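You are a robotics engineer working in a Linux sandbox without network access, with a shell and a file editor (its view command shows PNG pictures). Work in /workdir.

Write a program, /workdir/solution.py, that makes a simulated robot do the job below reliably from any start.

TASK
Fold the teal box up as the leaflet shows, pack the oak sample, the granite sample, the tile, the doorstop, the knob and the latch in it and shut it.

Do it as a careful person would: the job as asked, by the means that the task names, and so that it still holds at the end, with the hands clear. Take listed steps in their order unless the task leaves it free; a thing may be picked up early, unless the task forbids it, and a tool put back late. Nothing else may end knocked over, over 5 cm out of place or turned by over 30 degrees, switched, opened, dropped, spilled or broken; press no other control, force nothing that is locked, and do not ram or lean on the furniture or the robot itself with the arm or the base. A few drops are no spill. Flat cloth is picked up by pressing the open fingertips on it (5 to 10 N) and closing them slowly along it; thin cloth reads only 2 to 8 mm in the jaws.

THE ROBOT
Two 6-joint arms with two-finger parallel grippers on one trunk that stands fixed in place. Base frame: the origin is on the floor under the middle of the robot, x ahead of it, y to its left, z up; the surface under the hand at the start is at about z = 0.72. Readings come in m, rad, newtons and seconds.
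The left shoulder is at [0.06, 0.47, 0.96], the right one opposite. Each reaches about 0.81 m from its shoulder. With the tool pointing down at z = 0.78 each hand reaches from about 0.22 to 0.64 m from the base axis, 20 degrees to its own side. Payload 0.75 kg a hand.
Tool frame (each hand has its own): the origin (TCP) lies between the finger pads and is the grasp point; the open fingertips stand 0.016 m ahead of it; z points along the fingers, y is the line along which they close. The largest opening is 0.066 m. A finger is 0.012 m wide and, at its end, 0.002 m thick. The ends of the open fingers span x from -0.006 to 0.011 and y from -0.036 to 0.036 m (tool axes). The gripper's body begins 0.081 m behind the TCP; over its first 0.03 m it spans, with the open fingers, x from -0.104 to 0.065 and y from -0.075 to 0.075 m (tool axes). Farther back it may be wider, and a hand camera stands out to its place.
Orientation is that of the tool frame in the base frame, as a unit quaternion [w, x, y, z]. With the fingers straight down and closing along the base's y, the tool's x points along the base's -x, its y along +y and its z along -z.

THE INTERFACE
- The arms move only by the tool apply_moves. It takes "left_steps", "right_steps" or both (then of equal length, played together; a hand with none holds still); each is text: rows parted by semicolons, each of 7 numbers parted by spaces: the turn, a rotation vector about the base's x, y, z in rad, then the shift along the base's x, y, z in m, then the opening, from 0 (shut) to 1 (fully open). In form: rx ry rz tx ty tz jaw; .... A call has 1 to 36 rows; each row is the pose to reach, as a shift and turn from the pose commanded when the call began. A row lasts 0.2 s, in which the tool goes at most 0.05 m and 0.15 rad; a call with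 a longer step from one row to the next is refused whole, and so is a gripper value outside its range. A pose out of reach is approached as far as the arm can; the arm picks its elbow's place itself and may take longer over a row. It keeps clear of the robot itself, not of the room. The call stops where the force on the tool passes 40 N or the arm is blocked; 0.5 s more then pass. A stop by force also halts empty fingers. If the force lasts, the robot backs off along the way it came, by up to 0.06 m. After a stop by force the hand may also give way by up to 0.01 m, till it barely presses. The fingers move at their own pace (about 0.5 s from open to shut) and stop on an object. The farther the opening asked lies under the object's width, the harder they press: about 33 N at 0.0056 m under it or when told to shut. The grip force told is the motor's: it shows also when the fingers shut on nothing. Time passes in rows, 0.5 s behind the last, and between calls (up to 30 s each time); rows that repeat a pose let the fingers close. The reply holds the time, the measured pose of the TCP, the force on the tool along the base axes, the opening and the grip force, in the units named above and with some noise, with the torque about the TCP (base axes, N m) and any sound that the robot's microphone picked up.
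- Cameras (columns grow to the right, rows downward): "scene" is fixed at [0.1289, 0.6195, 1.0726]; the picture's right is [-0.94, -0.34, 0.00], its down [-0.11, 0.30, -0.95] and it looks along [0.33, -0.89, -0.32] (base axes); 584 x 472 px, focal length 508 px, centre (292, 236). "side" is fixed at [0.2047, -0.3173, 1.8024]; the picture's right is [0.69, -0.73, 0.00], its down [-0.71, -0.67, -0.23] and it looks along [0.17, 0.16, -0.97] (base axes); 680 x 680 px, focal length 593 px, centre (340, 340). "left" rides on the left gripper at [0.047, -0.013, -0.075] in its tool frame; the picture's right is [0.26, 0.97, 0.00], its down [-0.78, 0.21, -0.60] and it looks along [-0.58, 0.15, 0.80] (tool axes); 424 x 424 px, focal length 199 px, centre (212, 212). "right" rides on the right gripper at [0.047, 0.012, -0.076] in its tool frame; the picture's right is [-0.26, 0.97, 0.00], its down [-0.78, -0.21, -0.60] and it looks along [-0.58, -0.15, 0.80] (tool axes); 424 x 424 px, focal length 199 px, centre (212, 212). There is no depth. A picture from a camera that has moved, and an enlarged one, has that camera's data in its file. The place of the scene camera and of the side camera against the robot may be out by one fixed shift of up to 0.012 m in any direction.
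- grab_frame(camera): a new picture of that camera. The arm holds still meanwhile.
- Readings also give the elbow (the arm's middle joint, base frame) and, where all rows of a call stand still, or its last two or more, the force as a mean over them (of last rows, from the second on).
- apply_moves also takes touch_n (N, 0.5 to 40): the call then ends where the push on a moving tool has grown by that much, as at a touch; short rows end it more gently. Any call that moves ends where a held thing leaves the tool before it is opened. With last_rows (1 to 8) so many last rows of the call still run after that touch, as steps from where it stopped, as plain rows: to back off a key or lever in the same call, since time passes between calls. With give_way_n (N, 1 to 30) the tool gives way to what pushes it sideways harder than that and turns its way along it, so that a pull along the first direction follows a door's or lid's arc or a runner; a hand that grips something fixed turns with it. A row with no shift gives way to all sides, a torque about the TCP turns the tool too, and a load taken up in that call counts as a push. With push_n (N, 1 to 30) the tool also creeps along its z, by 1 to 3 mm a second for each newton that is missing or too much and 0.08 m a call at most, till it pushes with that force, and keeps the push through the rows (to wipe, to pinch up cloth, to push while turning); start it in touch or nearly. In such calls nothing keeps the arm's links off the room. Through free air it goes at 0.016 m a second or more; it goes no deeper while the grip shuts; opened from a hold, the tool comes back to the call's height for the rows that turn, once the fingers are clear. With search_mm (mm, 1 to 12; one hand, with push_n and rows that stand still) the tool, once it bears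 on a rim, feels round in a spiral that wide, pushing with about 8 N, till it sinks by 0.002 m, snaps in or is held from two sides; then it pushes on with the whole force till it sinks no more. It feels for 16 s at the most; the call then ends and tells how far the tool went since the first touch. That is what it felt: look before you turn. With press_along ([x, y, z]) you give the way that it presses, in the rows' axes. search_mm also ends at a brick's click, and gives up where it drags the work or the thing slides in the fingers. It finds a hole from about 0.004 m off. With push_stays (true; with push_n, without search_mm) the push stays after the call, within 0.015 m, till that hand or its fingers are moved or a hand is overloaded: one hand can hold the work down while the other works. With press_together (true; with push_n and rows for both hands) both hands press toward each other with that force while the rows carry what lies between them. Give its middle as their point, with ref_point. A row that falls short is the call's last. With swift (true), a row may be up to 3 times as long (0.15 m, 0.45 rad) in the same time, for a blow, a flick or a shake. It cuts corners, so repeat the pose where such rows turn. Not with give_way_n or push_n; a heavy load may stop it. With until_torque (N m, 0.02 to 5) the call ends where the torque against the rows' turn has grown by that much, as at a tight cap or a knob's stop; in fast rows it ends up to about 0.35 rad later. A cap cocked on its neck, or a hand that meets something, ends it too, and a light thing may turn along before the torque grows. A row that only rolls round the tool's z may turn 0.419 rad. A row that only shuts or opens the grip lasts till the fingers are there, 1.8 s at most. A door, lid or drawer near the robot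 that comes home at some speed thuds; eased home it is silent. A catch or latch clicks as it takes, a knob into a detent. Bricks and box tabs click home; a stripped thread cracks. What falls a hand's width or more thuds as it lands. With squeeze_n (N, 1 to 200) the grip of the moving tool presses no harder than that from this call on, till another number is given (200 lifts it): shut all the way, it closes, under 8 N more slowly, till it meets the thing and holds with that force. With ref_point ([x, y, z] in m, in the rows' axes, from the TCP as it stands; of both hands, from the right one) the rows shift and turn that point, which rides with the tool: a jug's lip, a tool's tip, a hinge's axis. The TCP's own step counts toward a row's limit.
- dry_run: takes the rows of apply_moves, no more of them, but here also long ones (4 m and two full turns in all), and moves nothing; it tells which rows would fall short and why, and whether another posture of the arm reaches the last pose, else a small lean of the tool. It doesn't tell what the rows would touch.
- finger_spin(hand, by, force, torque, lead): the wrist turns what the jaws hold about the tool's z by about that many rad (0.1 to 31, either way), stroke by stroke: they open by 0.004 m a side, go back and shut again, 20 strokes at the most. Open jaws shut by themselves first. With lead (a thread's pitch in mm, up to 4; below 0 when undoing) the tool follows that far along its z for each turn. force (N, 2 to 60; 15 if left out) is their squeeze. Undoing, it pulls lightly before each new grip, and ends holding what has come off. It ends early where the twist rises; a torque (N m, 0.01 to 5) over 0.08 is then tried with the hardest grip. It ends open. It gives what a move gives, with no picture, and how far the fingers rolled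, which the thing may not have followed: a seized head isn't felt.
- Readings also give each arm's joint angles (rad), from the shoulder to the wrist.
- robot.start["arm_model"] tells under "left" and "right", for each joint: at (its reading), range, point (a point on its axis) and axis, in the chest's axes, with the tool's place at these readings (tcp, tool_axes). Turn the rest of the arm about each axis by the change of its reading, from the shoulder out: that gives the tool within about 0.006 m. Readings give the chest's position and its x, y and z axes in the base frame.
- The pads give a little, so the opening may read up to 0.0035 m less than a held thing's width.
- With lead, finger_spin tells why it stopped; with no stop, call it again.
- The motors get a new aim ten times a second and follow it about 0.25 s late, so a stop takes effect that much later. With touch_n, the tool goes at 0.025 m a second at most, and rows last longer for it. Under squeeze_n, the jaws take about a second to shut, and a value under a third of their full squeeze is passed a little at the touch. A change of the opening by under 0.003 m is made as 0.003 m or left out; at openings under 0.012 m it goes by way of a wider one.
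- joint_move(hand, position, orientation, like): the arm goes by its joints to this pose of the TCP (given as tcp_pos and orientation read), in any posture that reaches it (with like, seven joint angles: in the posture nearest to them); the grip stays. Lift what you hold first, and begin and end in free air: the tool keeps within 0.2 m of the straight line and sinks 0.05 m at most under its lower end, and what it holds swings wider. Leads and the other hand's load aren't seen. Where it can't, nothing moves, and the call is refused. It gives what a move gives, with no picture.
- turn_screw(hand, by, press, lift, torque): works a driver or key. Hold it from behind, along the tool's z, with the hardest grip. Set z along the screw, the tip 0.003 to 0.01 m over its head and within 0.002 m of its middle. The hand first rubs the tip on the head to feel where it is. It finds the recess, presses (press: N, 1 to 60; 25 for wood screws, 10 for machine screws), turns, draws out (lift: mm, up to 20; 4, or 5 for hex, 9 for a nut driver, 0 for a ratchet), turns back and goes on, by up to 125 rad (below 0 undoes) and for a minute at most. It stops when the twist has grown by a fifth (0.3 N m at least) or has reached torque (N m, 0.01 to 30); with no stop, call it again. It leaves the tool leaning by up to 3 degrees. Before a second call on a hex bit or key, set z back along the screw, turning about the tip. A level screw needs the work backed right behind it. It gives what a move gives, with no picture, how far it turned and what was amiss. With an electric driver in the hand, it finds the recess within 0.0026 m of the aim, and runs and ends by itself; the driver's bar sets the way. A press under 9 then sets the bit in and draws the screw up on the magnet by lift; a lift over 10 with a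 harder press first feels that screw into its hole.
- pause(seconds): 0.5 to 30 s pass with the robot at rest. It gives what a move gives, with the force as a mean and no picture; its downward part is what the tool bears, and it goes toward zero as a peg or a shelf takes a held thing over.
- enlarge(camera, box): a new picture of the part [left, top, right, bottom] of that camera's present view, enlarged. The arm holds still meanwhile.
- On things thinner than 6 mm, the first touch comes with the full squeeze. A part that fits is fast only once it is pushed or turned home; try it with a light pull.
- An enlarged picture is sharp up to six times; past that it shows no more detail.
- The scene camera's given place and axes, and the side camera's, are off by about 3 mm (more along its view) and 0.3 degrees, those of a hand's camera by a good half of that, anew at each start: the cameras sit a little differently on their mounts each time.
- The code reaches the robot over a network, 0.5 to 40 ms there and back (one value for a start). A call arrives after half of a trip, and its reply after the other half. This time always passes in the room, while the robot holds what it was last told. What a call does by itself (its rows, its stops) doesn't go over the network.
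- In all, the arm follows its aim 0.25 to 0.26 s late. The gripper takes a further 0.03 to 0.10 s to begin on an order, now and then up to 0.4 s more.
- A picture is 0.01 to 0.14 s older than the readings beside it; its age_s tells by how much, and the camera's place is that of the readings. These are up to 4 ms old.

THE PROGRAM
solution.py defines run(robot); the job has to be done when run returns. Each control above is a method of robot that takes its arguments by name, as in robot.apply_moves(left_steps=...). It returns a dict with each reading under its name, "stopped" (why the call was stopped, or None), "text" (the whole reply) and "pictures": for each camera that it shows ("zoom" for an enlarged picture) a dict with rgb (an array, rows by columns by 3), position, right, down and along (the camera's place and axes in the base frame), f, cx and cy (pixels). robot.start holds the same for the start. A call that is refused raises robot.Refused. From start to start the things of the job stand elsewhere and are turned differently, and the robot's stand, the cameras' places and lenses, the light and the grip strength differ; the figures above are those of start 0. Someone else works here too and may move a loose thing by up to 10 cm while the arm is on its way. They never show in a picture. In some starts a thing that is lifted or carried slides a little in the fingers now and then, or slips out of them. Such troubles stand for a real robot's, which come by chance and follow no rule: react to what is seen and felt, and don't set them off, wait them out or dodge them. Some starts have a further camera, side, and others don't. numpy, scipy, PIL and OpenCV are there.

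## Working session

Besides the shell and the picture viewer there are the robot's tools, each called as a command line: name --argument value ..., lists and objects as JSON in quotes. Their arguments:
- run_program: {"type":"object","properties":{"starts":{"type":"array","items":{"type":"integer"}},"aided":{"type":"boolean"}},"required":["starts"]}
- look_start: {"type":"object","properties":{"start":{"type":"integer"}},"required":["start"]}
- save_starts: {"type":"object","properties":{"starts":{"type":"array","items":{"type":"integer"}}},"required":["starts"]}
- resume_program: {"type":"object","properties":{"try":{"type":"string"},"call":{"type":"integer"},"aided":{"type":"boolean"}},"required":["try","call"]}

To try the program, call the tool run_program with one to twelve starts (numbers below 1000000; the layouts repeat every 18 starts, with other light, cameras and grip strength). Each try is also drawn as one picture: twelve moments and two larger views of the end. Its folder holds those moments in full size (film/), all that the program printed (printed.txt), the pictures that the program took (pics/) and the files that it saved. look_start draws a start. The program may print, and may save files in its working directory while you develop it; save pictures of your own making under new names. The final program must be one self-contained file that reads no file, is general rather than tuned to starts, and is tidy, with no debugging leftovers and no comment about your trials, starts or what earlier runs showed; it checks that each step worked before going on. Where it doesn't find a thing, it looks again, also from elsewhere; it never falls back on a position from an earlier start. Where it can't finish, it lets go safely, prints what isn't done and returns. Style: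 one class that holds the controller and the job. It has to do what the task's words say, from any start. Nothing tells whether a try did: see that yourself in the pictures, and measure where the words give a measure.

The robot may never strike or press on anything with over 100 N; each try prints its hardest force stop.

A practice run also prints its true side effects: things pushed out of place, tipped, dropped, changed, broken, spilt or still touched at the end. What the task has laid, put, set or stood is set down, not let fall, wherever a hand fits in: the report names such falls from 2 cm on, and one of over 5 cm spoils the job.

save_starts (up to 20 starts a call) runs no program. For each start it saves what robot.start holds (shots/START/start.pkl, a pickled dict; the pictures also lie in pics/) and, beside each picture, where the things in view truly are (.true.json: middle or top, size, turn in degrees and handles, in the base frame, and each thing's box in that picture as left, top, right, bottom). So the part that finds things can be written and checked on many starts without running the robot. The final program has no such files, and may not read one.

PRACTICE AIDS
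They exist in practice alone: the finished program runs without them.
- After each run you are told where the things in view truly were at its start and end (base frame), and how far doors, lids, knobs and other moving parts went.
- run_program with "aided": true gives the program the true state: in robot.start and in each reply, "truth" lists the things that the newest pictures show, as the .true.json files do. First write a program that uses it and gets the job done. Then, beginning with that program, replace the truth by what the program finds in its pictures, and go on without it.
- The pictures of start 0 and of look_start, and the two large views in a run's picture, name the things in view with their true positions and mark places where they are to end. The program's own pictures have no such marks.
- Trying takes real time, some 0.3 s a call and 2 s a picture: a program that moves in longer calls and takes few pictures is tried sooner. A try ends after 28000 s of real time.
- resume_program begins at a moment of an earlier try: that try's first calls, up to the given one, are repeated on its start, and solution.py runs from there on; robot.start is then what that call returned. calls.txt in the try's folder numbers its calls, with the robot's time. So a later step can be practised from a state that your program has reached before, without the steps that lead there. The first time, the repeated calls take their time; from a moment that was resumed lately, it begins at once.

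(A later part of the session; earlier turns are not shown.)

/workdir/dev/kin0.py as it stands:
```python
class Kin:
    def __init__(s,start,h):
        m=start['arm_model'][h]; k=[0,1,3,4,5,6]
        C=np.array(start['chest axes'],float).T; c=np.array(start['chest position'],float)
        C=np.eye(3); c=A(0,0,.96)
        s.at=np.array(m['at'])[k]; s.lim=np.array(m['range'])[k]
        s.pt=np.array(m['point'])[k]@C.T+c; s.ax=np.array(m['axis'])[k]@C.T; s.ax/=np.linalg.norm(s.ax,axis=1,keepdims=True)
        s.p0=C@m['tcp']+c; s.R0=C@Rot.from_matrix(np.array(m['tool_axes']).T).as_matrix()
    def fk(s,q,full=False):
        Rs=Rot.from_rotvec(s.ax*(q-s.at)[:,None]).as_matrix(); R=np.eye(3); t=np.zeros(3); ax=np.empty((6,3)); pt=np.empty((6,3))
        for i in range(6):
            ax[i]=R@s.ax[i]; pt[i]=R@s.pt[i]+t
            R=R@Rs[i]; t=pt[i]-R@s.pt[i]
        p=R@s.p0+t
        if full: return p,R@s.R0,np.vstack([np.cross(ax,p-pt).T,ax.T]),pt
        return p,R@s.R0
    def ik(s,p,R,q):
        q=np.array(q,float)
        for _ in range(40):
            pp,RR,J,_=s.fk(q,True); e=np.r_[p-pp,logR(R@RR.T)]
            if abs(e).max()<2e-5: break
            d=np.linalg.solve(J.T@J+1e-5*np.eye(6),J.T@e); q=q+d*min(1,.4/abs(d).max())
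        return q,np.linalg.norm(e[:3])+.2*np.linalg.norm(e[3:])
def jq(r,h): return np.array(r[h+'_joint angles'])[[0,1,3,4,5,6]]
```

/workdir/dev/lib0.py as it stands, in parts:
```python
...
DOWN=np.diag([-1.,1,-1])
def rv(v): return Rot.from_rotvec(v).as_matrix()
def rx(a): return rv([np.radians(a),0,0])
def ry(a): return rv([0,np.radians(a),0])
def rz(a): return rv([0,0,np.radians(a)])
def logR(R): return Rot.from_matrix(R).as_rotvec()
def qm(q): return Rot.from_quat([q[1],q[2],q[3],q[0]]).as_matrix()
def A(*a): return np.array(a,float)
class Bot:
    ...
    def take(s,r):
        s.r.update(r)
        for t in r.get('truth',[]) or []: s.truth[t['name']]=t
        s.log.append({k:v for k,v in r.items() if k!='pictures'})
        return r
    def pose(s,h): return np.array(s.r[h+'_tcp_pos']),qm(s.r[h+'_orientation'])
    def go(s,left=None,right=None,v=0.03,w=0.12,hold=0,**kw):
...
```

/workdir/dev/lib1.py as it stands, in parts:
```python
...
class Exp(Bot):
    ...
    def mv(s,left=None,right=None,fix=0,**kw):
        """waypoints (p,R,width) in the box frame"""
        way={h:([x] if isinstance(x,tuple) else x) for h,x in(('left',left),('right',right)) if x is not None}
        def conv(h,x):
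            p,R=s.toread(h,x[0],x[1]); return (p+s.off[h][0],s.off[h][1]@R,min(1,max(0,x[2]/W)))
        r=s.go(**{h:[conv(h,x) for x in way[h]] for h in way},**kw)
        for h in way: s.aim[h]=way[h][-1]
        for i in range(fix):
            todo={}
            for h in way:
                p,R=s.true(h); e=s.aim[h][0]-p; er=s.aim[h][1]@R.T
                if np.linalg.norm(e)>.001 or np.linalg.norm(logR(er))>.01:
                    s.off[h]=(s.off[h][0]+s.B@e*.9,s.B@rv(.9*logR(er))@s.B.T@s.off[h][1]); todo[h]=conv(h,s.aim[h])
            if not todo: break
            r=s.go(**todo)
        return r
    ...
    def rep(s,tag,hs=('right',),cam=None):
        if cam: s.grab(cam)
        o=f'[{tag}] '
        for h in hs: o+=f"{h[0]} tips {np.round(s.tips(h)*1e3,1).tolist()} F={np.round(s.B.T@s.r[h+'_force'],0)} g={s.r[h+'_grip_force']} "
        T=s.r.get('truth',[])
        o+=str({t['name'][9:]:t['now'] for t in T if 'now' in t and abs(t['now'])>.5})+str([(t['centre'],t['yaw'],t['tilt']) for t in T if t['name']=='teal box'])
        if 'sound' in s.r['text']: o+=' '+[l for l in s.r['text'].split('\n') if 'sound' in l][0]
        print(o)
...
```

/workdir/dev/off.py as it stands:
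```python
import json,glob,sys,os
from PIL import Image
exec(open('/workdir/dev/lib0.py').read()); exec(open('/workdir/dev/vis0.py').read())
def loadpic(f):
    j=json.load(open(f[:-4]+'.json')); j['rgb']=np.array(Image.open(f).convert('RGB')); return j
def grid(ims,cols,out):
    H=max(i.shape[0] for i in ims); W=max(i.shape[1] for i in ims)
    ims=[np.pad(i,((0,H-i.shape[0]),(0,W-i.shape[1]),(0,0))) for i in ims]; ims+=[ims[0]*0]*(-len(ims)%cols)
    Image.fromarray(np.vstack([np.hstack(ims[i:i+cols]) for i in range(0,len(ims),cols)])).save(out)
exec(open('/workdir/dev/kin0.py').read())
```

run_program --starts '[6,13]'

```text
start 6: the program ran to its end; ended at 134 s after 90 calls; force stops 0; side effects: none; picture: runs/012_start6/film.png
truly, at the start (base frame, m): teal box middle [0.447, -0.156, 0.721], turned -170.0 degrees; oak sample middle [0.268, 0.173, 0.729], turned -67.0 degrees; teal box inside top [0.447, -0.158, 0.723], turned -170.0 degrees; granite sample middle [0.565, 0.218, 0.729], turned -100.0 degrees; tile middle [0.437, 0.289, 0.729], turned 39.0 degrees; doorstop middle [0.36, 0.123, 0.731], turned -65.0 degrees; knob middle [0.588, 0.107, 0.731], turned -72.0 degrees; latch middle [0.464, 0.148, 0.73], turned 172.0 degrees; teal box right front ear middle [0.306, -0.051, 0.721], turned to -0.0 degrees (shut 90.0, open 0.0); teal box right side middle [0.327, -0.177, 0.721], turned to 0.0 degrees (shut 90.0, open 0.0); teal box front wall middle [0.425, -0.032, 0.721], turned to -0.0 degrees (shut 90.0, open 0.0); teal box wall top middle [0.421, -0.004, 0.721], turned to -0.0 degrees (shut 90.0, open 0.0); teal box inner wall middle [0.416, 0.023, 0.721], turned to 0.0 degrees (shut 90.0, open 0.0); teal box right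 back ear middle [0.349, -0.301, 0.721], turned to 0.0 degrees (shut 90.0, open 0.0); teal box back wall middle [0.468, -0.281, 0.721], turned to -0.0 degrees (shut 90.0, open 0.0); teal box left front ear middle [0.544, -0.01, 0.721], turned to -0.0 degrees (shut 90.0, open 0.0)
truly, at the end (base frame, m): teal box middle [0.447, -0.156, 0.721], turned -170.0 degrees; oak sample middle [0.268, 0.173, 0.729], turned -67.0 degrees; teal box inside top [0.447, -0.158, 0.723], turned -170.0 degrees; granite sample middle [0.565, 0.218, 0.729], turned -100.0 degrees; tile middle [0.437, 0.289, 0.729], turned 39.0 degrees; doorstop middle [0.36, 0.123, 0.731], turned -65.0 degrees; knob middle [0.588, 0.107, 0.731], turned -72.0 degrees; latch middle [0.464, 0.148, 0.73], turned 172.0 degrees; teal box back wall middle [0.468, -0.281, 0.721], turned to -0.0 degrees (shut 90.0, open 0.0); teal box left back ear middle [0.587, -0.26, 0.721], turned to 0.0 degrees (shut 90.0, open 0.0); teal box left side middle [0.566, -0.136, 0.721], turned to 0.0 degrees (shut 90.0, open 0.0); teal box right back ear middle [0.349, -0.301, 0.721], turned to 0.0 degrees (shut 90.0, open 0.0); teal box right side middle [0.327, -0.177, 0.721], turned to 0.0 degrees (shut 90.0, open 0.0); teal box lid middle [0.489, -0.4, 0.721], turned to 0.0 degrees (shut 90.0, open 0.0); teal box front wall middle [0.425, -0.032, 0.721], turned to -0.0 degrees (shut 90.0, open 0.0); teal box left lid wing middle [0.599, -0.384, 0.721], turned to 0.0 degrees (shut 90.0, open 0.0)
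truly, parts that move: teal box right front ear turns from 90 (shut) to 0 (open) degrees: -0 at the start, -0 to -0 on the way, -0 at the end; teal box right side turns from 90 (shut) to 0 (open) degrees: 0 at the start, 0 to 0 on the way, 0 at the end; teal box front wall turns from 90 (shut) to 0 (open) degrees: -0 at the start, -0 to -0 on the way, -0 at the end; teal box wall top turns from 90 (shut) to 0 (open) degrees: -0 at the start, -0 to -0 on the way, -0 at the end; teal box inner wall turns from 90 (shut) to 0 (open) degrees: 0 at the start, 0 to 0 on the way, 0 at the end; teal box right back ear turns from 90 (shut) to 0 (open) degrees: 0 at the start, 0 to 0 on the way, 0 at the end; teal box back wall turns from 90 (shut) to 0 (open) degrees: -0 at the start, -0 to -0 on the way, -0 at the end; teal box left front ear turns from 90 (shut) to 0 (open) degrees: -0 at the start, -0 to -0 on the way, -0 at the end
STOP stopped in row 2 (left hand): the arm was blocked (hand on the other arm); the commanded pose is now the measured one

start 13: the program ran to its end; ended at 136 s after 90 calls; force stops 1, the hardest at 40 N; side effects: none; picture: runs/012_start13/film.png
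truly, at the start (base frame, m): teal box middle [0.326, -0.14, 0.721], turned 173.0 degrees; oak sample middle [0.314, 0.245, 0.729], turned -37.0 degrees; teal box inside top [0.326, -0.141, 0.723], turned 173.0 degrees; granite sample middle [0.413, 0.164, 0.729], turned 97.0 degrees; tile middle [0.571, 0.258, 0.729], turned 13.0 degrees; doorstop middle [0.332, 0.104, 0.731], turned -41.0 degrees; knob middle [0.638, 0.171, 0.731], turned -11.0 degrees; latch middle [0.508, 0.18, 0.73], turned -174.0 degrees; teal box front wall middle [0.341, -0.014, 0.721], turned to -0.0 degrees (shut 90.0, open 0.0); teal box wall top middle [0.344, 0.014, 0.721], turned to -0.0 degrees (shut 90.0, open 0.0); teal box inner wall middle [0.347, 0.041, 0.721], turned to 0.0 degrees (shut 90.0, open 0.0); teal box left front ear middle [0.461, -0.027, 0.721], turned to -0.0 degrees (shut 90.0, open 0.0); teal box right front ear middle [0.221, 0.001, 0.721], turned to -0.0 degrees (shut 90.0, open 0.0); teal box left side middle [0.446, -0.154, 0.721], turned to 0.0 degrees (shut 90.0, open 0.0); teal box right side middle [0.206, -0.125, 0.721], turned to 0.0 degrees (shut 90.0, open 0.0); teal box back wall middle [0.311, -0.265, 0.721], turned to -0.0 degrees (shut 90.0, open 0.0)
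truly, at the end (base frame, m): teal box middle [0.326, -0.14, 0.721], turned 173.0 degrees; oak sample middle [0.314, 0.245, 0.729], turned -37.0 degrees; teal box inside top [0.326, -0.141, 0.723], turned 173.0 degrees; granite sample middle [0.413, 0.164, 0.729], turned 97.0 degrees; tile middle [0.571, 0.258, 0.729], turned 13.0 degrees; doorstop middle [0.332, 0.104, 0.731], turned -41.0 degrees; knob middle [0.638, 0.171, 0.731], turned -11.0 degrees; latch middle [0.508, 0.18, 0.73], turned -174.0 degrees; teal box left side middle [0.446, -0.154, 0.721], turned to 0.0 degrees (shut 90.0, open 0.0); teal box left back ear middle [0.431, -0.279, 0.721], turned to 0.0 degrees (shut 90.0, open 0.0); sample box leaflet middle [0.687, -0.089, 0.853], turned -87.0 degrees; teal box back wall middle [0.311, -0.265, 0.721], turned to -0.0 degrees (shut 90.0, open 0.0); teal box left front ear middle [0.461, -0.027, 0.721], turned to -0.0 degrees (shut 90.0, open 0.0); teal box left lid wing middle [0.407, -0.402, 0.721], turned to 0.0 degrees (shut 90.0, open 0.0); teal box inner wall middle [0.347, 0.041, 0.721], turned to 0.0 degrees (shut 90.0, open 0.0); teal box front wall middle [0.341, -0.014, 0.721], turned to -0.0 degrees (shut 90.0, open 0.0)
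truly, parts that move: teal box front wall turns from 90 (shut) to 0 (open) degrees: -0 at the start, -0 to -0 on the way, -0 at the end; teal box wall top turns from 90 (shut) to 0 (open) degrees: -0 at the start, -0 to -0 on the way, -0 at the end; teal box inner wall turns from 90 (shut) to 0 (open) degrees: 0 at the start, 0 to 0 on the way, 0 at the end; teal box left front ear turns from 90 (shut) to 0 (open) degrees: -0 at the start, -0 to -0 on the way, -0 at the end; teal box right front ear turns from 90 (shut) to 0 (open) degrees: -0 at the start, -0 to -0 on the way, -0 at the end; teal box left side turns from 90 (shut) to 0 (open) degrees: 0 at the start, 0 to 0 on the way, 0 at the end; teal box right side turns from 90 (shut) to 0 (open) degrees: 0 at the start, 0 to 0 on the way, 0 at the end; teal box back wall turns from 90 (shut) to 0 (open) degrees: -0 at the start, -0 to -0 on the way, -0 at the end
STOP stopped in row 2 (right hand): the force on the tool passed its limit at 40 N (the readings are from after the stop); the commanded pose is now the measured one
STOP stopped in row 2 (left hand): the arm was blocked (hand on the other arm); the commanded pose is now the measured one
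```

```bash
cd /workdir/dev; cat > fitfr.py <<'E'
exec(open('off.py').read())
for st in (6,13):
    D,s0=pickle.load(open(f'../runs/012_start{st}/id.pkl','rb'))
    for h in('left','right'):
        K=Kin(s0,h)
        qc=np.array([d[h][0] for d in D]); q=np.array([d[h][1] for d in D]); ii=np.array([d[h][5] for d in D])
        L=[]
        for x in q:
            p,R,J,pt=K.fk(x,True); ax=J[3:].T
            def lev(j,P): return np.cross(ax[j],P-pt[j])[2]
            wr=p-R[:,2]*.2; g=p-R[:,2]*.11+R[:,0]*0
            L.append([[lev(j,pt[2]) if j<2 else 0,lev(j,wr) if j<3 else 0,lev(j,g)] for j in range(6)])
        L=np.array(L); tau=L@A(1.2,.9,1.1)*9.81
        e=(qc-q)*1e3; dq=np.diff(q,axis=0,prepend=q[:1])*1e3
        good=(ii>0); good[40:]&=False
        good=(ii>0)&(np.abs(e).max(1)<45); 
        print(st,h,good.sum(), [int(good[k*10:k*10+10].sum()) for k in range(8)])
        good[40:]=False
        for j in range(6):
            o=f' j{j} tau {tau[good,j].min():.2f}..{tau[good,j].max():.2f}'
            for s in(1,-1):
                m=good&(s*dq[:,j]>10)
                X=np.c_[np.ones(m.sum()),tau[m,j]*(j in(1,2,3,4)),(ii[m]//2)%2] ; c=np.linalg.lstsq(X,e[m,j],rcond=1e-6)[0]
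                o+=f' | {s:+d}: n={m.sum()} mean {e[m,j].mean():.1f} c={np.round(c,2)} sd {np.std(e[m,j]-X@c):.1f}'
            print(o)
E
python3 fitfr.py
```

```text
6 left 18 [9, 9, 0, 0, 0, 0, 0, 0]
 j0 tau 0.00..0.00 | +1: n=6 mean 2.0 c=[-1.03  0.    4.56] sd 1.6 | -1: n=8 mean -2.2 c=[-2.57  0.    0.77] sd 2.1
 j1 tau -11.02..-9.17 | +1: n=10 mean -3.3 c=[13.65  1.7   0.84] sd 1.8 | -1: n=8 mean -28.2 c=[ 3.36  3.13 -0.33] sd 2.8
 j2 tau -5.01..-4.41 | +1: n=6 mean 3.0 c=[-82.88 -18.96  -1.09] sd 3.1 | -1: n=8 mean -13.6 c=[-22.48  -1.77   0.67] sd 3.0
 j3 tau -0.03..0.37 | +1: n=10 mean 4.7 c=[ 4.35  4.85 -1.36] sd 2.4 | -1: n=8 mean -1.4 c=[-4.32 19.09 -0.04] sd 2.9
 j4 tau -0.07..0.14 | +1: n=6 mean 1.4 c=[-1.64 53.76 -3.28] sd 1.7 | -1: n=8 mean -5.1 c=[ -5.96 -14.38   0.87] sd 2.0
 j5 tau -0.00..0.00 | +1: n=10 mean 1.0 c=[ 1.08  0.   -0.12] sd 3.9 | -1: n=8 mean -5.2 c=[-5.75  0.    1.1 ] sd 3.6
6 right 18 [9, 9, 0, 0, 0, 0, 0, 0]
 j0 tau 0.00..0.00 | +1: n=6 mean 1.7 c=[0.19 0.   2.31] sd 2.4 | -1: n=8 mean -2.7 c=[-2.1   0.   -1.23] sd 1.5
 j1 tau -11.02..-9.19 | +1: n=10 mean -4.6 c=[-16.82  -1.14   1.43] sd 3.5 | -1: n=8 mean -30.7 c=[-2.87  2.88  2.13] sd 0.7
 j2 tau -5.02..-4.39 | +1: n=6 mean -1.1 c=[-50.87 -11.54  -4.12] sd 5.1 | -1: n=8 mean -11.1 c=[-59.43  -9.9    0.74] sd 2.2
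 j3 tau -0.03..0.37 | +1: n=10 mean 4.5 c=[ 6.02  5.41 -6.53] sd 1.3 | -1: n=8 mean -1.7 c=[-4.24  9.42  2.25] sd 3.7
 j4 tau -0.07..0.13 | +1: n=6 mean 4.6 c=[ -8.99 141.94  -0.3 ] sd 1.5 | -1: n=8 mean -6.4 c=[ -5.27 115.51   4.04] sd 1.8
 j5 tau -0.00..0.00 | +1: n=10 mean 2.0 c=[1.01 0.   2.55] sd 3.6 | -1: n=8 mean -5.2 c=[-5.4   0.    0.35] sd 3.0
13 left 18 [9, 9, 0, 0, 0, 0, 0, 0]
 j0 tau 0.00..0.00 | +1: n=6 mean 0.8 c=[ 1.46  0.   -0.94] sd 1.6 | -1: n=8 mean -2.3 c=[-2.83  0.    1.02] sd 1.9
 j1 tau -11.01..-9.17 | +1: n=10 mean -4.9 c=[-11.71  -0.62   1.39] sd 2.0 | -1: n=8 mean -29.1 c=[-6.21  2.28 -0.11] sd 1.8
 j2 tau -5.00..-4.41 | +1: n=6 mean 1.7 c=[66.44 13.96 -1.66] sd 1.6 | -1: n=8 mean -15.1 c=[-76.78 -12.61   1.25] sd 1.6
 j3 tau -0.03..0.37 | +1: n=10 mean 5.0 c=[ 5.52  1.67 -2.11] sd 3.0 | -1: n=8 mean -1.9 c=[-3.51  2.57  2.52] sd 1.8
 j4 tau -0.06..0.13 | +1: n=7 mean 2.6 c=[ 1.06 36.55 -2.07] sd 2.1 | -1: n=8 mean -3.4 c=[ -4.38 -16.01   1.08] sd 2.7
 j5 tau -0.00..0.00 | +1: n=10 mean 3.3 c=[ 3.33  0.   -0.04] sd 4.2 | -1: n=8 mean -4.9 c=[-5.91  0.    2.1 ] sd 3.4
13 right 18 [9, 9, 0, 0, 0, 0, 0, 0]
 j0 tau 0.00..0.00 | +1: n=6 mean 1.2 c=[ 3.    0.   -2.69] sd 2.3 | -1: n=8 mean -3.0 c=[-3.04  0.    0.02] sd 1.4
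 j1 tau -11.03..-9.18 | +1: n=10 mean -5.2 c=[36.38  4.03 -1.13] sd 1.4 | -1: n=8 mean -30.3 c=[-7.96  2.32  1.91] sd 1.9
 j2 tau -5.01..-4.39 | +1: n=6 mean 0.2 c=[-113.89  -25.18   -0.79] sd 1.8 | -1: n=8 mean -11.0 c=[-114.06  -21.5    -2.29] sd 1.1
 j3 tau -0.03..0.37 | +1: n=10 mean 5.8 c=[ 3.07 16.38 -1.13] sd 1.8 | -1: n=8 mean -1.4 c=[-4.11  7.12  3.26] sd 1.8
 j4 tau -0.07..0.13 | +1: n=6 mean 5.1 c=[-1.42 76.7  -1.4 ] sd 1.0 | -1: n=8 mean -5.8 c=[-8.55 -6.55  5.06] sd 1.4
 j5 tau -0.00..0.00 | +1: n=10 mean 0.7 c=[ 1.5   0.   -2.12] sd 2.8 | -1: n=8 mean -6.4 c=[-7.32  0.    1.85] sd 1.8
```

```bash
cd /workdir/dev; cat > fitk.py <<'E'
exec(open('off.py').read())
for st in (6,13):
    D,s0=pickle.load(open(f'../runs/012_start{st}/id.pkl','rb'))
    for h in('left','right'):
        K=Kin(s0,h); D2=[d for d in D[:20] if d[h][5]>0]
        e=[];T=[]
        for d in D2:
            q,_=K.ik(*d[h][4],d[h][1]); J=K.fk(q,True)[2]
            e.append((d[h][0]-q)*1e3); T.append(J.T@np.r_[d[h][2],d[h][3]])
        e=np.array(e);T=np.array(T)
        print(st,h)
        for j in range(6):
            c=np.polyfit(e[:,j],T[:,j],1); print('  ',j,np.round([c[0]*1e3,c[1],np.corrcoef(e[:,j],T[:,j])[0,1]],2),np.round(T[:,j],2)[:12], np.round(e[:12,j]))
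E
python3 fitk.py | head -30
```

```text
6 left
   0 [-50.68  -0.04  -0.49] [-0.06 -0.04 -0.27  0.4  -0.28  0.12  0.15 -0.    0.03  0.29 -0.76  0.42] [-5.  3. -2. -2. -3. -2.  2. -1. -5.  0.  3. -3.]
   1 [-38.22  -0.35  -0.69] [ 0.16  0.06  0.68  0.08 -0.76  0.8  -0.47  0.08  0.09 -0.12  0.47 -0.01] [  1. -25.  -3. -23.  -3. -27.  -3. -27.  -1.  -7. -31.  -5.]
   2 [-115.55   -0.65   -0.82] [ 1.54 -1.75  2.05 -1.24 -0.64  0.41 -0.49 -1.16  1.37  0.91 -1.4   1.09] [-14.   5. -12.  -9.   4. -14.   2.  -1. -18.  -9.   9. -12.]
   3 [-9.86 -0.03 -0.36] [-0.1  -0.02 -0.12  0.23 -0.19  0.14 -0.04  0.04 -0.07 -0.11  0.11 -0.15] [ 7. -2.  0. -1.  8. -9.  3. -7.  3.  4.  7.  9.]
   4 [-74.53  -0.11  -0.47] [ 1.01 -1.25  1.01 -0.85 -0.18  0.04 -0.23 -0.72  0.95  0.7  -1.23  0.8 ] [-9. -2. -3.  5.  1. -4.  2. -5. -1. -8. -1. -5.]
   5 [-2.7 -0.  -0.4] [-0.01  0.   -0.01  0.04 -0.02  0.05 -0.06  0.03 -0.04  0.03  0.03 -0.02] [  2.  -7.   3. -10.  -7.   1.   1.  -2.   4.   1. -11.  -5.]
6 right
   0 [-39.79   0.01  -0.33] [ 0.2   0.14  0.17 -0.26 -0.21 -0.06 -0.08  0.14  0.49  0.54 -0.24  0.65] [-1.  4. -1. -2.  3. -3. -0. -6. -4. -3.  3. -3.]
   1 [-41.13  -0.49  -0.73] [ 0.28 -0.29  0.45  0.86 -0.97  1.18 -0.74  0.37 -0.    0.34  0.26 -0.26] [ -6. -28.  -7. -29.  -3. -28.  -6. -31.  -7.  -6. -32.  -9.]
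   2 [-145.19   -0.82   -0.77] [ 1.72 -2.03  1.54 -0.01 -1.09  0.64 -0.73 -0.81  1.32  1.69 -1.64  1.35] [-10.   2. -12.  -9.  -2. -12.   2.  -1.  -8. -15.   1. -10.]
   3 [-10.87  -0.02  -0.37] [-0.03  0.07 -0.01 -0.04 -0.18  0.05 -0.08  0.12  0.11 -0.34  0.33 -0.17] [ 5. -3. -1.  0.  7. -8. -1. -3.  6.  5. -1.  2.]
   4 [-63.13  -0.06  -0.49] [ 1.08 -1.33  0.9  -0.41 -0.42  0.03 -0.26 -0.64  0.95  1.   -1.17  1.03] [-11.  -2.  -4.   6.   8.  -8.   5.  -8.  -9.  -3.   0.  -4.]
   5 [-6.2  -0.01 -0.81] [-0.06  0.05 -0.03  0.04 -0.07  0.02 -0.04  0.02 -0.02 -0.06  0.03 -0.04] [ 5. -4.  3. -5.  2. -0.  1. -8.  1.  5. -4.  1.]
13 left
   0 [-8.16  0.11 -0.05] [ 0.    0.05  0.02 -0.38  0.2   0.12 -0.09  0.19 -0.02  0.54 -0.56  0.62] [ 0.  4. -2. -6.  1. -5. -2. -3. -3. -1.  0.  0.]
   1 [-46.43  -0.41  -0.75] [ 0.27  0.24  0.38  1.17 -0.69  1.42 -0.72  0.06  0.32  0.13  0.14  0.01] [ -4. -27.  -4. -31.  -8. -28.  -4. -23.  -3.  -4. -29.  -7.]
   2 [-129.57   -0.89   -0.88] [ 1.68 -1.55  1.32  0.63 -0.71  0.96 -0.63 -1.67  1.65  1.19 -1.71  1.26] [-18.   1. -15. -11.   6. -16.   2.  -3. -18. -17.   0. -11.]
   3 [-5.28  0.   -0.2 ] [-0.11  0.11 -0.13 -0.04  0.02  0.16 -0.09  0.16 -0.14 -0.21  0.27 -0.16] [ 7. -3.  0.  0.  9. -1.  8. -6.  1.  6.  1.  2.]
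   4 [-132.53    0.06   -0.74] [ 1.05 -1.19  0.78 -0.11 -0.21  0.17 -0.11 -1.07  1.02  0.78 -1.21  0.87] [-4.  3.  1. -2.  4. -2.  2.  2. -2. -3.  7. -6.]
   5 [-6.1  -0.01 -0.71] [-0.06  0.06 -0.08  0.06 -0.05  0.05 -0.03  0.05 -0.05 -0.05  0.04 -0.02] [  7.  -1.   7. -10.  -1.  -9.  -4.  -3.   7.   7.  -8.   9.]
13 right
   0 [-31.57  -0.02  -0.21] [ 0.46  0.14 -0.24 -0.16 -0.11  0.09  0.02 -0.14  0.47  0.34 -0.7   0.37] [-3.  1. -2. -6.  6. -2.  2. -1. -2. -2. -1. -3.]
   1 [-50.64  -0.59  -0.76] [ 0.47  0.06  0.31  1.35 -0.8   1.19 -0.74  0.61  0.43 -0.41  0.63 -0.49] [ -4. -27.  -4. -31.   2. -26.  -3. -30.  -6.  -6. -32.  -9.]
   2 [-137.95   -0.73   -0.84] [ 1.41 -1.54  1.34  0.66 -0.62  0.87 -0.31 -0.18  1.6   0.82 -1.19  1.07] [-15.   4. -13.  -8.  -4. -14.  -2.  -5. -10.  -9.   3. -11.]
   3 [-6.68  0.   -0.28] [ 0.08  0.15 -0.15  0.04 -0.1   0.15 -0.07  0.02  0.04 -0.13  0.08 -0.09] [ 4. -2.  3. -1.  2. -3.  3. -6.  2. 11.  4. 10.]
   4 [-78.93   0.    -0.66] [ 0.84 -1.14  0.84 -0.16 -0.21  0.22  0.03 -0.31  0.99  0.79 -1.21  0.94] [ -7.  -1.  -5.   2.   6.  -4.   6.  -4. -12. -10.   5.  -2.]
   5 [-7.59 -0.01 -0.67] [-0.05  0.06 -0.03  0.05 -0.02  0.07 -0.05  0.04 -0.06 -0.03  0.02  0.  ] [ 0. -9.  1. -6.  7. -1.  1. -3.  4. -3. -7.  0.]
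```

```bash
cd /workdir/dev; cat > arm.py <<'E'
TIPZ=0.015; SPAN=0.0659; TABLE=.72
HANDS=('left','right')
class Arm:
    """one arm: its aim, its friction state and its calibration"""
    def __init__(s,start,h):
        s.h=h; s.K=Kin(start,h); s.dq=np.zeros(6); s.way=np.zeros(6); s.trim=np.zeros((2,6)); s.read(start)
        s.want=s.q.copy(); s.cmd=s.seen; s.jaw=s.width
    def read(s,r):
        h=s.h; s.seen=(np.array(r[h+'_tcp_pos']),qm(r[h+'_orientation'])); s.q=s.K.ik(*s.seen,jq(r,h))[0]
        s.width=r[h+'_width']; s.force=np.array(r[h+'_force']); s.grip=r[h+'_grip_force']
    def pose(s): return s.K.fk(s.q+s.dq)
    def aim(s): return s.K.fk(s.want+s.dq)
    def lead(s,q,way):
        p,R,J,pt=s.K.fk(q,True); ax=J[4-3+2:,:].T if 0 else J[3:].T
        load=-np.cross(ax[1],1.2*(pt[2]-pt[1])+.9*(p-.2*R[:,2]-pt[1])+1.1*(p-.11*R[:,2]-pt[1]))[2]/1.04
        up=A(2,-4.5*load,1,4,3,2)/1e3+s.trim[0]; down=A(-2.3,-29.5*load,-13,-2,-5,-5)/1e3+s.trim[1]
        return (up*(1+way)+down*(1-way))/2
    def step(s,q):
        s.way=np.clip(s.way+(q-s.want)/.0007,-1,1); s.want=q
        return s.K.fk(q+s.lead(q,s.way))
class Rig:
    def __init__(s,robot,start=None):
        s.robot=robot; s.arm={h:Arm(start or robot.start,h) for h in HANDS}; s.truth={}; s.r={}; s.take(robot.start); s.setbox(0,0,0)
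    def setbox(s,x,y,yaw): s.B=rz(yaw); s.o=A(x,y,TABLE); s.box=A(x,y,yaw)
    def take(s,r):
        s.r.update(r)
        for a in s.arm.values(): a.read(s.r)
        for t in r.get('truth',[]) or []: s.truth[t['name']]=t
        return r
    def home(s,h,p):
        a=s.arm[h]; q0=a.q; s.take(s.robot.joint_move(hand=h,position=list(p),orientation=[0,0,1,0])); a.cmd=(A(*p),DOWN); a.want=a.q.copy(); a.way=np.sign(a.q-q0)
    def send(s,rows,**kw):
        n=len(next(iter(rows.values())))
        for i in range(0,n,36):
            args={}
            for h,rs in rows.items():
                p0,R0=s.arm[h].cmd
                args[h+'_steps']='; '.join(' '.join('%.5f'%x for x in (*logR(R@R0.T),*(p-p0),min(1,max(0,j/SPAN)))) for p,R,j in rs[i:i+36])
            r=s.take(s.robot.apply_moves(**args,**kw))
            for h,rs in rows.items():
                a=s.arm[h]; a.cmd=rs[i:i+36][-1][:2]
                if r['stopped']: a.cmd=a.seen; a.want=a.q.copy()
            if r['stopped']: print('STOP',r['stopped']); break
        return r
    def move(s,left=None,right=None,v=.03,w=.1,hold=0,fix=0,**kw):
        """waypoints (p,R,width) in the box frame"""
        way={h:([x] if isinstance(x,tuple) else x) for h,x in(('left',left),('right',right)) if x is not None}
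        cur={h:(*s.arm[h].aim(),s.arm[h].jaw) for h in way}; rows={h:[] for h in way}
        for i in range(max(map(len,way.values()))):
            nxt={}; n=1
            for h in way:
                p,R,j=way[h][min(i,len(way[h])-1)]
                nxt[h]=(cur[h][0] if p is None else s.o+s.B@p,cur[h][1] if R is None else s.B@R,cur[h][2] if j is None else j)
                n=max(n,int(np.ceil(np.linalg.norm(nxt[h][0]-cur[h][0])/v)),int(np.ceil(np.linalg.norm(logR(nxt[h][1]@cur[h][1].T))/w)))
            for h in way:
                a=s.arm[h]; (p0,R0,j0),(p1,R1,j1)=cur[h],nxt[h]; d=logR(R1@R0.T)
                for t in (np.arange(n)+1)/n:
                    q,e=a.K.ik(p0+t*(p1-p0),rv(t*d)@R0,a.want+a.dq)
                    if e>.001 or (q<a.K.lim[:,0]).any() or (q>a.K.lim[:,1]).any(): print('REACH',h,round(e,4),q)
                    rows[h].append((*a.step(q-a.dq),j0+t*(j1-j0)))
                a.jaw=j1
            cur=nxt
        for h in way: rows[h]+=[rows[h][-1]]*hold
        r=s.send(rows,**kw)
        if fix and not r['stopped']: r=s.settle(list(way),fix) or r
        return r
    def settle(s,hs,times=2,tol=.0012):
        r=None
        for _ in range(times):
            rows={}
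            for h in hs:
                a=s.arm[h]; (p,R),(p1,R1)=a.pose(),a.aim()
                if np.linalg.norm(p+R[:,2]*TIPZ-p1-R1[:,2]*TIPZ)<tol and np.linalg.norm(logR(R@R1.T))<.015: continue
                e=a.want-a.q; big=abs(e)>A(1,.8,1,2.5,2,4)/1e3
                a.trim[(a.way<0)*1,np.arange(6)]+=np.clip(e,-.008,.008)*big*np.where(e*a.way>0,.9,.5)
                a.way=np.where(big,np.sign(e),a.way); rows[h]=[(*a.step(a.want),a.jaw)]
            if not rows: break
            r=s.send(rows)
        return r
    def true(s,h):
        p,R=s.arm[h].pose(); return s.B.T@(p-s.o),s.B.T@R
    def tips(s,h):
        p,R=s.true(h); w=s.arm[h].width/2
        return np.array([p+R@A(.002,k*w,TIPZ) for k in(-1,1)])
    def grab(s,c): return s.take(s.robot.grab_frame(camera=c))
    def zoom_at(s,c,P,half):
        pic=s.pics[c] if c in ('scene','side') else s.grab(c)['pictures'][c]
        d=s.o+s.B@A(*P)-pic['position']; z=d@pic['along']
        u=pic['cx']+pic['f']*(d@pic['right'])/z; v=pic['cy']+pic['f']*(d@pic['down'])/z; k=pic['f']*half/z
        H,W=pic['rgb'].shape[:2]; kx=k*W/H
        u=np.clip(u,kx,W-kx); v=np.clip(v,k,H-k)
        return s.take(s.robot.enlarge(camera=c,box=[int(b) for b in(u-kx,v-k,u+kx,v+k)]))
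    def rep(s,tag,hs=('right',),cam=None):
        if cam: s.grab(cam)
        o=f'[{tag}] '
        for h in hs:
            a=s.arm[h]; e=s.B.T@(a.pose()[0]-a.aim()[0])*1e3
            o+=f"{h[0]} tips {np.round(s.tips(h)*1e3,1).tolist()} e={np.round(e,1)} F={np.round(s.B.T@a.force,0)} g={a.grip} "
        T=s.r.get('truth',[])
        o+=str({t['name'][9:]:t['now'] for t in T if 'now' in t and abs(t['now'])>.25})+str([(np.round(s.B.T@(t['centre']-s.o)*1e3).tolist(),round((t['yaw']-s.box[2])%360-180),t['tilt']) for t in T if t['name']=='teal box'])
        if 'sound' in s.r['text']: o+=' '+[l for l in s.r['text'].split('\n') if 'sound' in l][0]
        print(o)
def at(P,R,w,k=0):
    """pose that puts fingertip k (-1,0,1) at P (mm)"""
    return (np.array(P,float)/1e3-R@A(.002,k*w/2,TIPZ),R,w)
DQ6={'right':A(10.5,8.8,-12.1,-26,4.3,-4.3)/1e3,'left':A(3.6,-11.2,11.2,-15.5,-13.9,-2.6)/1e3}
def rig6(robot):
    b=Rig(robot); b.pics=robot.start['pictures']; b.setbox(.447,-.156,10)
    for h in HANDS: b.arm[h].dq=DQ6[h]
    b.home('left',(.33,.2,1)); b.home('right',(.36,-.25,1))
    return b
E
python3 - <<'E'
import pickle,numpy as np
s=pickle.load(open('/workdir/shots/6/start.pkl','rb')); print(s['arm_model']['right']['range'])
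E
cat > e8.py <<'E'
def run(robot):
    b=rig6(robot)
    # left holds the floor, right lifts the back end of the right side's edge
    RL=rx(-30)@rz(0)@DOWN
    b.move(left=[at((0,80,120),RL,0),at((-20,70,15),RL,0)],fix=2); b.rep('L',('left',))
    for z in(6,3,1,-1,-3,-5):
        b.move(left=at((-20,70,z),RL,0),v=.004); b.rep('L%d'%z,('left',))
    R=ry(-25)@rz(90)@DOWN   # tip leads toward +X
    k=-1 if (R[:,1][0]>0) else 1
    print(R,k)
    b.move(right=[at((-155,-70,150),R,.04,k),at((-152,-70,12),R,.04,k)],fix=2); b.rep('R')
    for z in(5,3,2,1,0,-1,-2):
        b.move(right=at((-152,-70,z),R,.04,k),v=.003); b.rep('z%d'%z)
    for x in(-149,-147,-145,-143,-141):
        b.move(right=at((x,-70,-1),R,.04,k),v=.003); b.rep('x%d'%x)
    for z in(1,3,5,8,11,14,18,22):
        x=-96.5-np.sqrt(49**2-z*z)+4.5
        b.move(right=at((x,-70,z),R,.04,k),v=.003); b.rep('up%d'%z)
    b.move(right=at((-165,-70,22),R,.04,k),v=.005); b.rep('off')
    b.take(robot.pause(seconds=3)); b.rep('wait')
E
./mk lib0.py kin0.py arm.py e8.py
```

```text
[[-3.05433, 3.05433], [-1.81514, 1.22173], [0.0, 0.0], [0.03491, 3.10669], [-3.05433, 3.05433], [-1.8326, 2.19911], [-3.05433, 3.05433]]
```

run_program --starts '[6]' --aided true

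```text
start 6: the program ran to its end; ended at 41 s after 36 calls; force stops 1, the hardest at 40 N; side effects: none; picture: runs/013_start6/film.png
truly, at the start (base frame, m): teal box middle [0.447, -0.156, 0.721], turned -170.0 degrees; oak sample middle [0.268, 0.173, 0.729], turned -67.0 degrees; teal box inside top [0.447, -0.158, 0.723], turned -170.0 degrees; granite sample middle [0.565, 0.218, 0.729], turned -100.0 degrees; tile middle [0.437, 0.289, 0.729], turned 39.0 degrees; doorstop middle [0.36, 0.123, 0.731], turned -65.0 degrees; knob middle [0.588, 0.107, 0.731], turned -72.0 degrees; latch middle [0.464, 0.148, 0.73], turned 172.0 degrees; teal box right front ear middle [0.306, -0.051, 0.721], turned to -0.0 degrees (shut 90.0, open 0.0); teal box right side middle [0.327, -0.177, 0.721], turned to 0.0 degrees (shut 90.0, open 0.0); teal box front wall middle [0.425, -0.032, 0.721], turned to -0.0 degrees (shut 90.0, open 0.0); teal box wall top middle [0.421, -0.004, 0.721], turned to -0.0 degrees (shut 90.0, open 0.0); teal box inner wall middle [0.416, 0.023, 0.721], turned to 0.0 degrees (shut 90.0, open 0.0); teal box right back ear middle [0.349, -0.301, 0.721], turned to 0.0 degrees (shut 90.0, open 0.0); teal box back wall middle [0.468, -0.281, 0.721], turned to -0.0 degrees (shut 90.0, open 0.0); teal box left front ear middle [0.544, -0.01, 0.721], turned to -0.0 degrees (shut 90.0, open 0.0)
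truly, at the end (base frame, m): teal box middle [0.453, -0.162, 0.722], turned -170.0 degrees; oak sample middle [0.268, 0.173, 0.729], turned -67.0 degrees; teal box inside top [0.453, -0.164, 0.723], turned -170.0 degrees; granite sample middle [0.565, 0.218, 0.729], turned -100.0 degrees; tile middle [0.437, 0.289, 0.729], turned 39.0 degrees; doorstop middle [0.36, 0.123, 0.731], turned -65.0 degrees; knob middle [0.588, 0.107, 0.731], turned -72.0 degrees; latch middle [0.464, 0.148, 0.73], turned 172.0 degrees; teal box front wall middle [0.431, -0.038, 0.722], turned to 0.0 degrees (shut 90.0, open 0.0); teal box wall top middle [0.426, -0.011, 0.722], turned to -0.0 degrees (shut 90.0, open 0.0); teal box right side middle [0.334, -0.184, 0.722], turned to -0.0 degrees (shut 90.0, open 0.0); teal box right back ear middle [0.356, -0.308, 0.722], turned to 0.0 degrees (shut 90.0, open 0.0); teal box inner wall middle [0.421, 0.016, 0.722], turned to -0.0 degrees (shut 90.0, open 0.0); teal box right front ear middle [0.311, -0.058, 0.722], turned to 0.0 degrees (shut 90.0, open 0.0); teal box left front ear middle [0.549, -0.016, 0.722], turned to 0.0 degrees (shut 90.0, open 0.0); teal box left side middle [0.572, -0.141, 0.722], turned to 0.0 degrees (shut 90.0, open 0.0)
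truly, parts that move: teal box right front ear turns from 90 (shut) to 0 (open) degrees: -0 at the start, -0 to -0 on the way, 0 at the end; teal box right side turns from 90 (shut) to 0 (open) degrees: 0 at the start, 0 to 0 on the way, -0 at the end; teal box front wall turns from 90 (shut) to 0 (open) degrees: -0 at the start, -0 to -0 on the way, 0 at the end; teal box wall top turns from 90 (shut) to 0 (open) degrees: -0 at the start, -0 to -0 on the way, -0 at the end; teal box inner wall turns from 90 (shut) to 0 (open) degrees: 0 at the start, 0 to 0 on the way, -0 at the end; teal box right back ear turns from 90 (shut) to 0 (open) degrees: 0 at the start, 0 to 0 on the way, 0 at the end; teal box back wall turns from 90 (shut) to 0 (open) degrees: -0 at the start, -0 to -0 on the way, -0 at the end; teal box left front ear turns from 90 (shut) to 0 (open) degrees: -0 at the start, -0 to -0 on the way, 0 at the end
, -7.0, 1.0], 0, 0)]
[z0] r tips [[-113.2, -69.9, 18.7], [-150.5, -69.9, 1.0]] e=[ 1.9 -0.   1.4] F=[-3. -1.  5.] g=0.1 {}[([2.0, -7.0, 1.0], 0, 0)]
[z-1] r tips [[-113.2, -70.0, 18.6], [-150.5, -70.0, 0.9]] e=[ 1.9 -0.   2.3] F=[-5. -3.  8.] g=0.1 {}[([2.0, -7.0, 1.0], 0, 0)]
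[z-2] r tips [[-112.8, -69.6, 18.7], [-150.4, -69.9, 0.9]] e=[2.2 0.2 3.3] F=[-9. -6. 17.] g=1.1 {}[([2.0, -7.0, 1.0], 0, 0)]
[x-149] r tips [[-112.9, -69.8, 18.3], [-150.4, -69.9, 0.9]] e=[-0.7  0.1  2.2] F=[-7. -4.  9.] g=0.0 {}[([2.0, -7.0, 1.0], 0, 0)]
[x-147] r tips [[-112.2, -69.3, 18.6], [-149.7, -69.5, 1.1]] e=[-2.1  0.5  2.4] F=[-10.  -4.  13.] g=0.3 {}[([2.0, -7.0, 1.0], 0, 0)]
[x-145] r tips [[-111.8, -68.9, 18.6], [-149.6, -69.4, 1.1]] e=[-3.8  0.8  2.4] F=[-17.  -8.  23.] g=1.0 {}[([2.0, -7.0, 1.0], 0, 0)]
[x-143] r tips [[-111.5, -68.7, 18.4], [-149.5, -69.4, 1.0]] e=[-5.6  0.9  2.3] F=[-17.  -7.  22.] g=1.5 {}[([2.0, -7.0, 1.0], 0, 0)]
STOP stopped in row 1 (right hand): the force on the tool passed its limit at 40 N (the readings are from after the stop); the commanded pose is now the measured one
[x-141] r tips [[-112.2, -68.2, 17.3], [-147.2, -69.0, 1.1]] e=[0. 0. 0.] F=[-1. -0.  6.] g=0.1 {}[([2.0, -7.0, 2.0], 0, 0)]
[up1] r tips [[-103.5, -67.8, 20.6], [-138.7, -67.6, 3.9]] e=[1.7 2.2 2.7] F=[-3. -1.  2.] g=0.1 {}[([5.0, -8.0, 2.0], 0, 0)]
[up3] r tips [[-101.1, -68.1, 23.7], [-136.2, -67.9, 6.8]] e=[4.  1.9 3.8] F=[ 3.  2. -4.] g=0.1 {}[([5.0, -7.0, 2.0], 0, 0)]
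[up5] r tips [[-101.3, -68.5, 25.1], [-136.4, -68.4, 8.3]] e=[3.7 1.4 3.2] F=[ 3.  2. -4.] g=0.1 {}[([5.0, -7.0, 2.0], 0, 0)]
[up8] r tips [[-101.2, -68.4, 28.3], [-136.3, -68.2, 11.5]] e=[3.3 1.6 3.4] F=[ 3.  2. -5.] g=0.1 {}[([5.0, -7.0, 2.0], 0, 0)]
[up11] r tips [[-101.2, -69.0, 31.1], [-136.3, -68.8, 14.4]] e=[2.8 1.  3.2] F=[ 1.  1. -3.] g=0.1 {}[([5.0, -7.0, 2.0], 0, 0)]
[up14] r tips [[-99.9, -70.6, 33.6], [-134.9, -70.2, 16.8]] e=[ 3.3 -0.4  2.7] F=[ 0. -0. -3.] g=0.2 {}[([5.0, -7.0, 2.0], 0, 0)]
[up18] r tips [[-98.3, -69.6, 37.6], [-133.3, -69.3, 20.7]] e=[3.5 0.6 2.6] F=[ 0.  0. -3.] g=0.0 {}[([5.0, -7.0, 2.0], 0, 0)]
[up22] r tips [[-97.3, -68.3, 41.7], [-132.4, -68.1, 24.9]] e=[2.6 1.8 2.8] F=[-1.  0. -3.] g=0.1 {}[([5.0, -7.0, 2.0], 0, 0)]
[off] r tips [[-126.0, -69.6, 42.1], [-161.1, -69.2, 25.2]] e=[3.2 0.6 3.1] F=[ 4.  2. -5.] g=0.1 {}[([5.0, -7.0, 2.0], 0, 0)]
[wait] r tips [[-126.5, -69.8, 42.3], [-161.6, -69.5, 25.4]] e=[2.7 0.4 3.3] F=[ 2.  2. -3.] g=0.0 {}[([5.0, -7.0, 2.0], 0, 0)]
```

```bash
cd /workdir; head -14 runs/013_start6/printed.txt
```

```text
[L] l tips [[-20.1, 68.4, 18.1], [-20.1, 68.4, 18.1]] e=[-0.2 -1.6  3.1] F=[ 1.  0. -3.] g=25.0 {}[([0.0, 0.0, 2.0], 0, 0)]
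[L6] l tips [[-20.0, 65.3, 10.4], [-20.0, 65.3, 10.4]] e=[-0.1 -4.6  4.4] F=[-4.  9.  5.] g=25.4 {}[([1.0, -2.0, 1.0], 0, 0)]
[L3] l tips [[-19.9, 64.8, 10.2], [-19.9, 64.8, 10.2]] e=[ 0.1 -5.   7.1] F=[-4. 10.  8.] g=25.8 {}[([1.0, -2.0, 1.0], 0, 0)]
[L1] l tips [[-19.8, 64.2, 10.0], [-19.8, 64.2, 10.0]] e=[ 0.2 -5.7  9. ] F=[-5.  9. 10.] g=25.4 {}[([0.0, -3.0, 1.0], 0, 0)]
[L-1] l tips [[-19.7, 63.6, 10.1], [-19.7, 63.6, 10.1]] e=[ 0.3 -6.2 10.9] F=[-4.  9. 11.] g=26.2 {}[([0.0, -4.0, 1.0], 0, 0)]
[L-3] l tips [[-18.9, 61.7, 10.1], [-18.9, 61.7, 10.1]] e=[ 1. -8. 13.] F=[-2.  5. 11.] g=25.2 {}[([1.0, -5.0, 1.0], 0, 0)]
[L-5] l tips [[-18.6, 60.9, 10.1], [-18.6, 60.9, 10.1]] e=[ 1.3 -8.7 14.9] F=[-5. 10. 14.] g=25.7 {}[([2.0, -6.0, 1.0], 0, 0)]
[[-0.     -0.9063  0.4226]
 [-1.      0.      0.    ]
 [-0.     -0.4226 -0.9063]] 1
[R] r tips [[-114.8, -71.2, 28.8], [-152.3, -70.8, 11.5]] e=[ 0.4 -0.9 -0.3] F=[ 3.  3. -3.] g=0.0 {}[([2.0, -7.0, 1.0], 0, 0)]
[z5] r tips [[-113.5, -70.0, 23.3], [-150.8, -70.0, 5.6]] e=[1.7 0.  1. ] F=[-1. -1.  2.] g=0.1 {}[([2.0, -7.0, 1.0], 0, 0)]
[z3] r tips [[-113.7, -70.4, 20.9], [-151.0, -70.5, 3.2]] e=[ 1.5 -0.5  0.5] F=[-3. -2.  2.] g=0.0 {}[([2.0, -7.0, 1.0], 0, 0)]
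[z2] r tips [[-114.0, -70.6, 19.4], [-151.4, -70.4, 1.8]] e=[ 1.1 -0.5  0.1] F=[-2. -0.  3.] g=0.1 {}[([2.0, -7.0, 1.0], 0, 0)]
```

View /workdir/runs/013_start6/film.png

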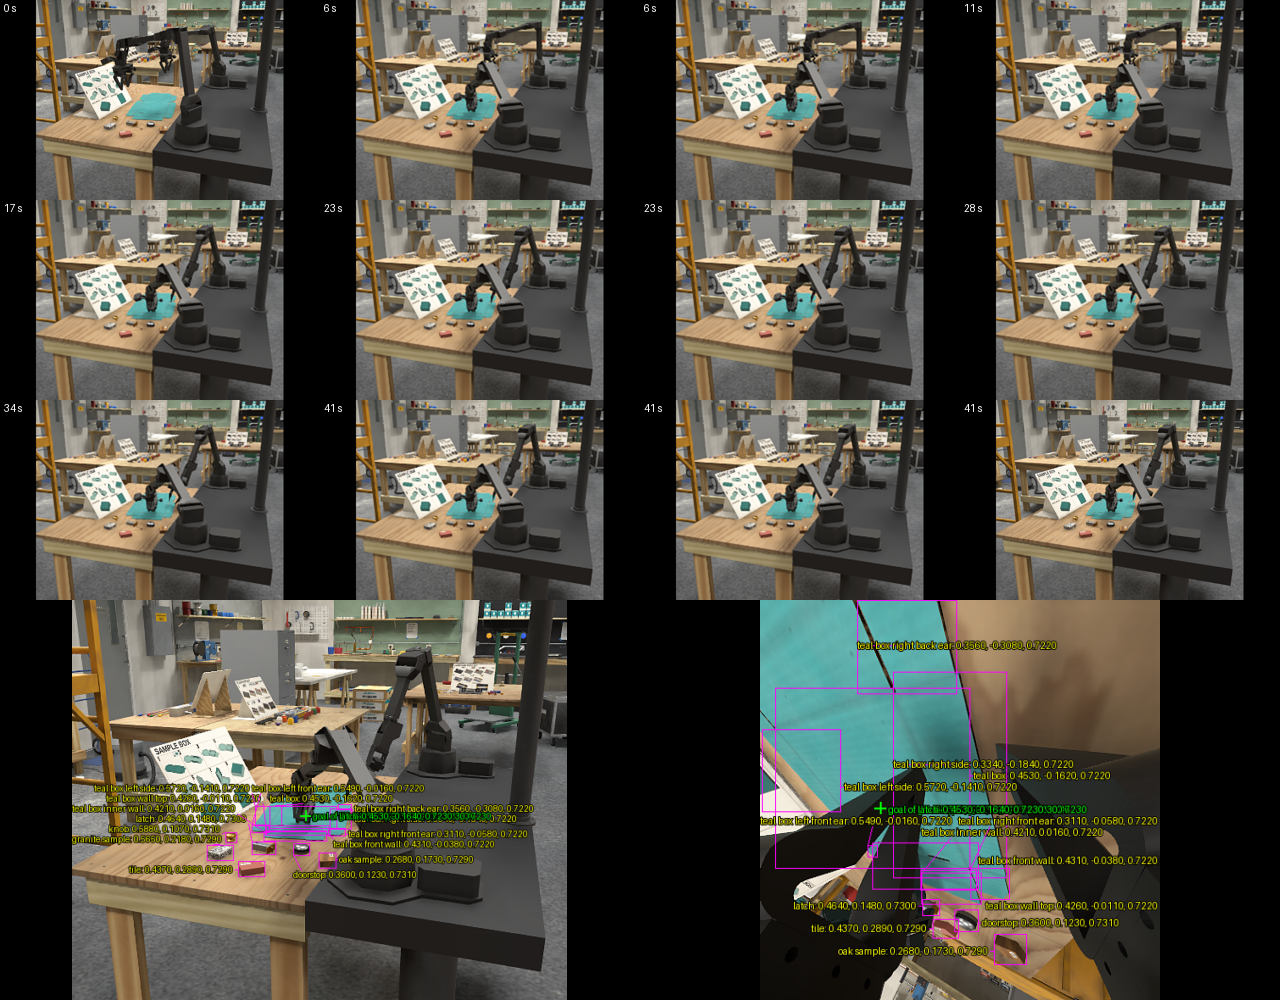

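```bash
cd /workdir/dev; cat > e9.py <<'E'
def run(robot):
    b=rig6(robot); a=b.arm['right']
    R0=rz(90)@DOWN   # tool y = -X ; k=-1 inner finger
    def P(t,w,x=-83,z=3,y=0): return at((x,y,z),ry(t)@R0,w/1e3,-1)
    b.move(right=[P(-2,65.9,z=100),P(-2,65.9,z=9)],fix=2); b.rep('R')
    for z in(6,4,3,2,1):
        b.move(right=P(-2,65.9,z=z),v=.003); b.rep('z%d'%z)
    for w in(63,61):
        b.move(right=P(-2,w,x=-83-(65.9-w)/2,z=1),v=.003); b.rep('w%d'%w)
    for i,t in enumerate((1,4,8,12,16,20,25,30)):
        w=60-i*1.
        b.move(right=P(t,w,x=-86-i*.8,z=1),w=.03); b.rep('t%d w%.1f'%(t,a.width*1e3))
    b.move(right=P(30,65.9,x=-86,z=3)); b.rep('open')
    b.take(robot.pause(seconds=3)); b.rep('wait')
E
./mk lib0.py kin0.py arm.py e9.py
```

```text
(no output)
```

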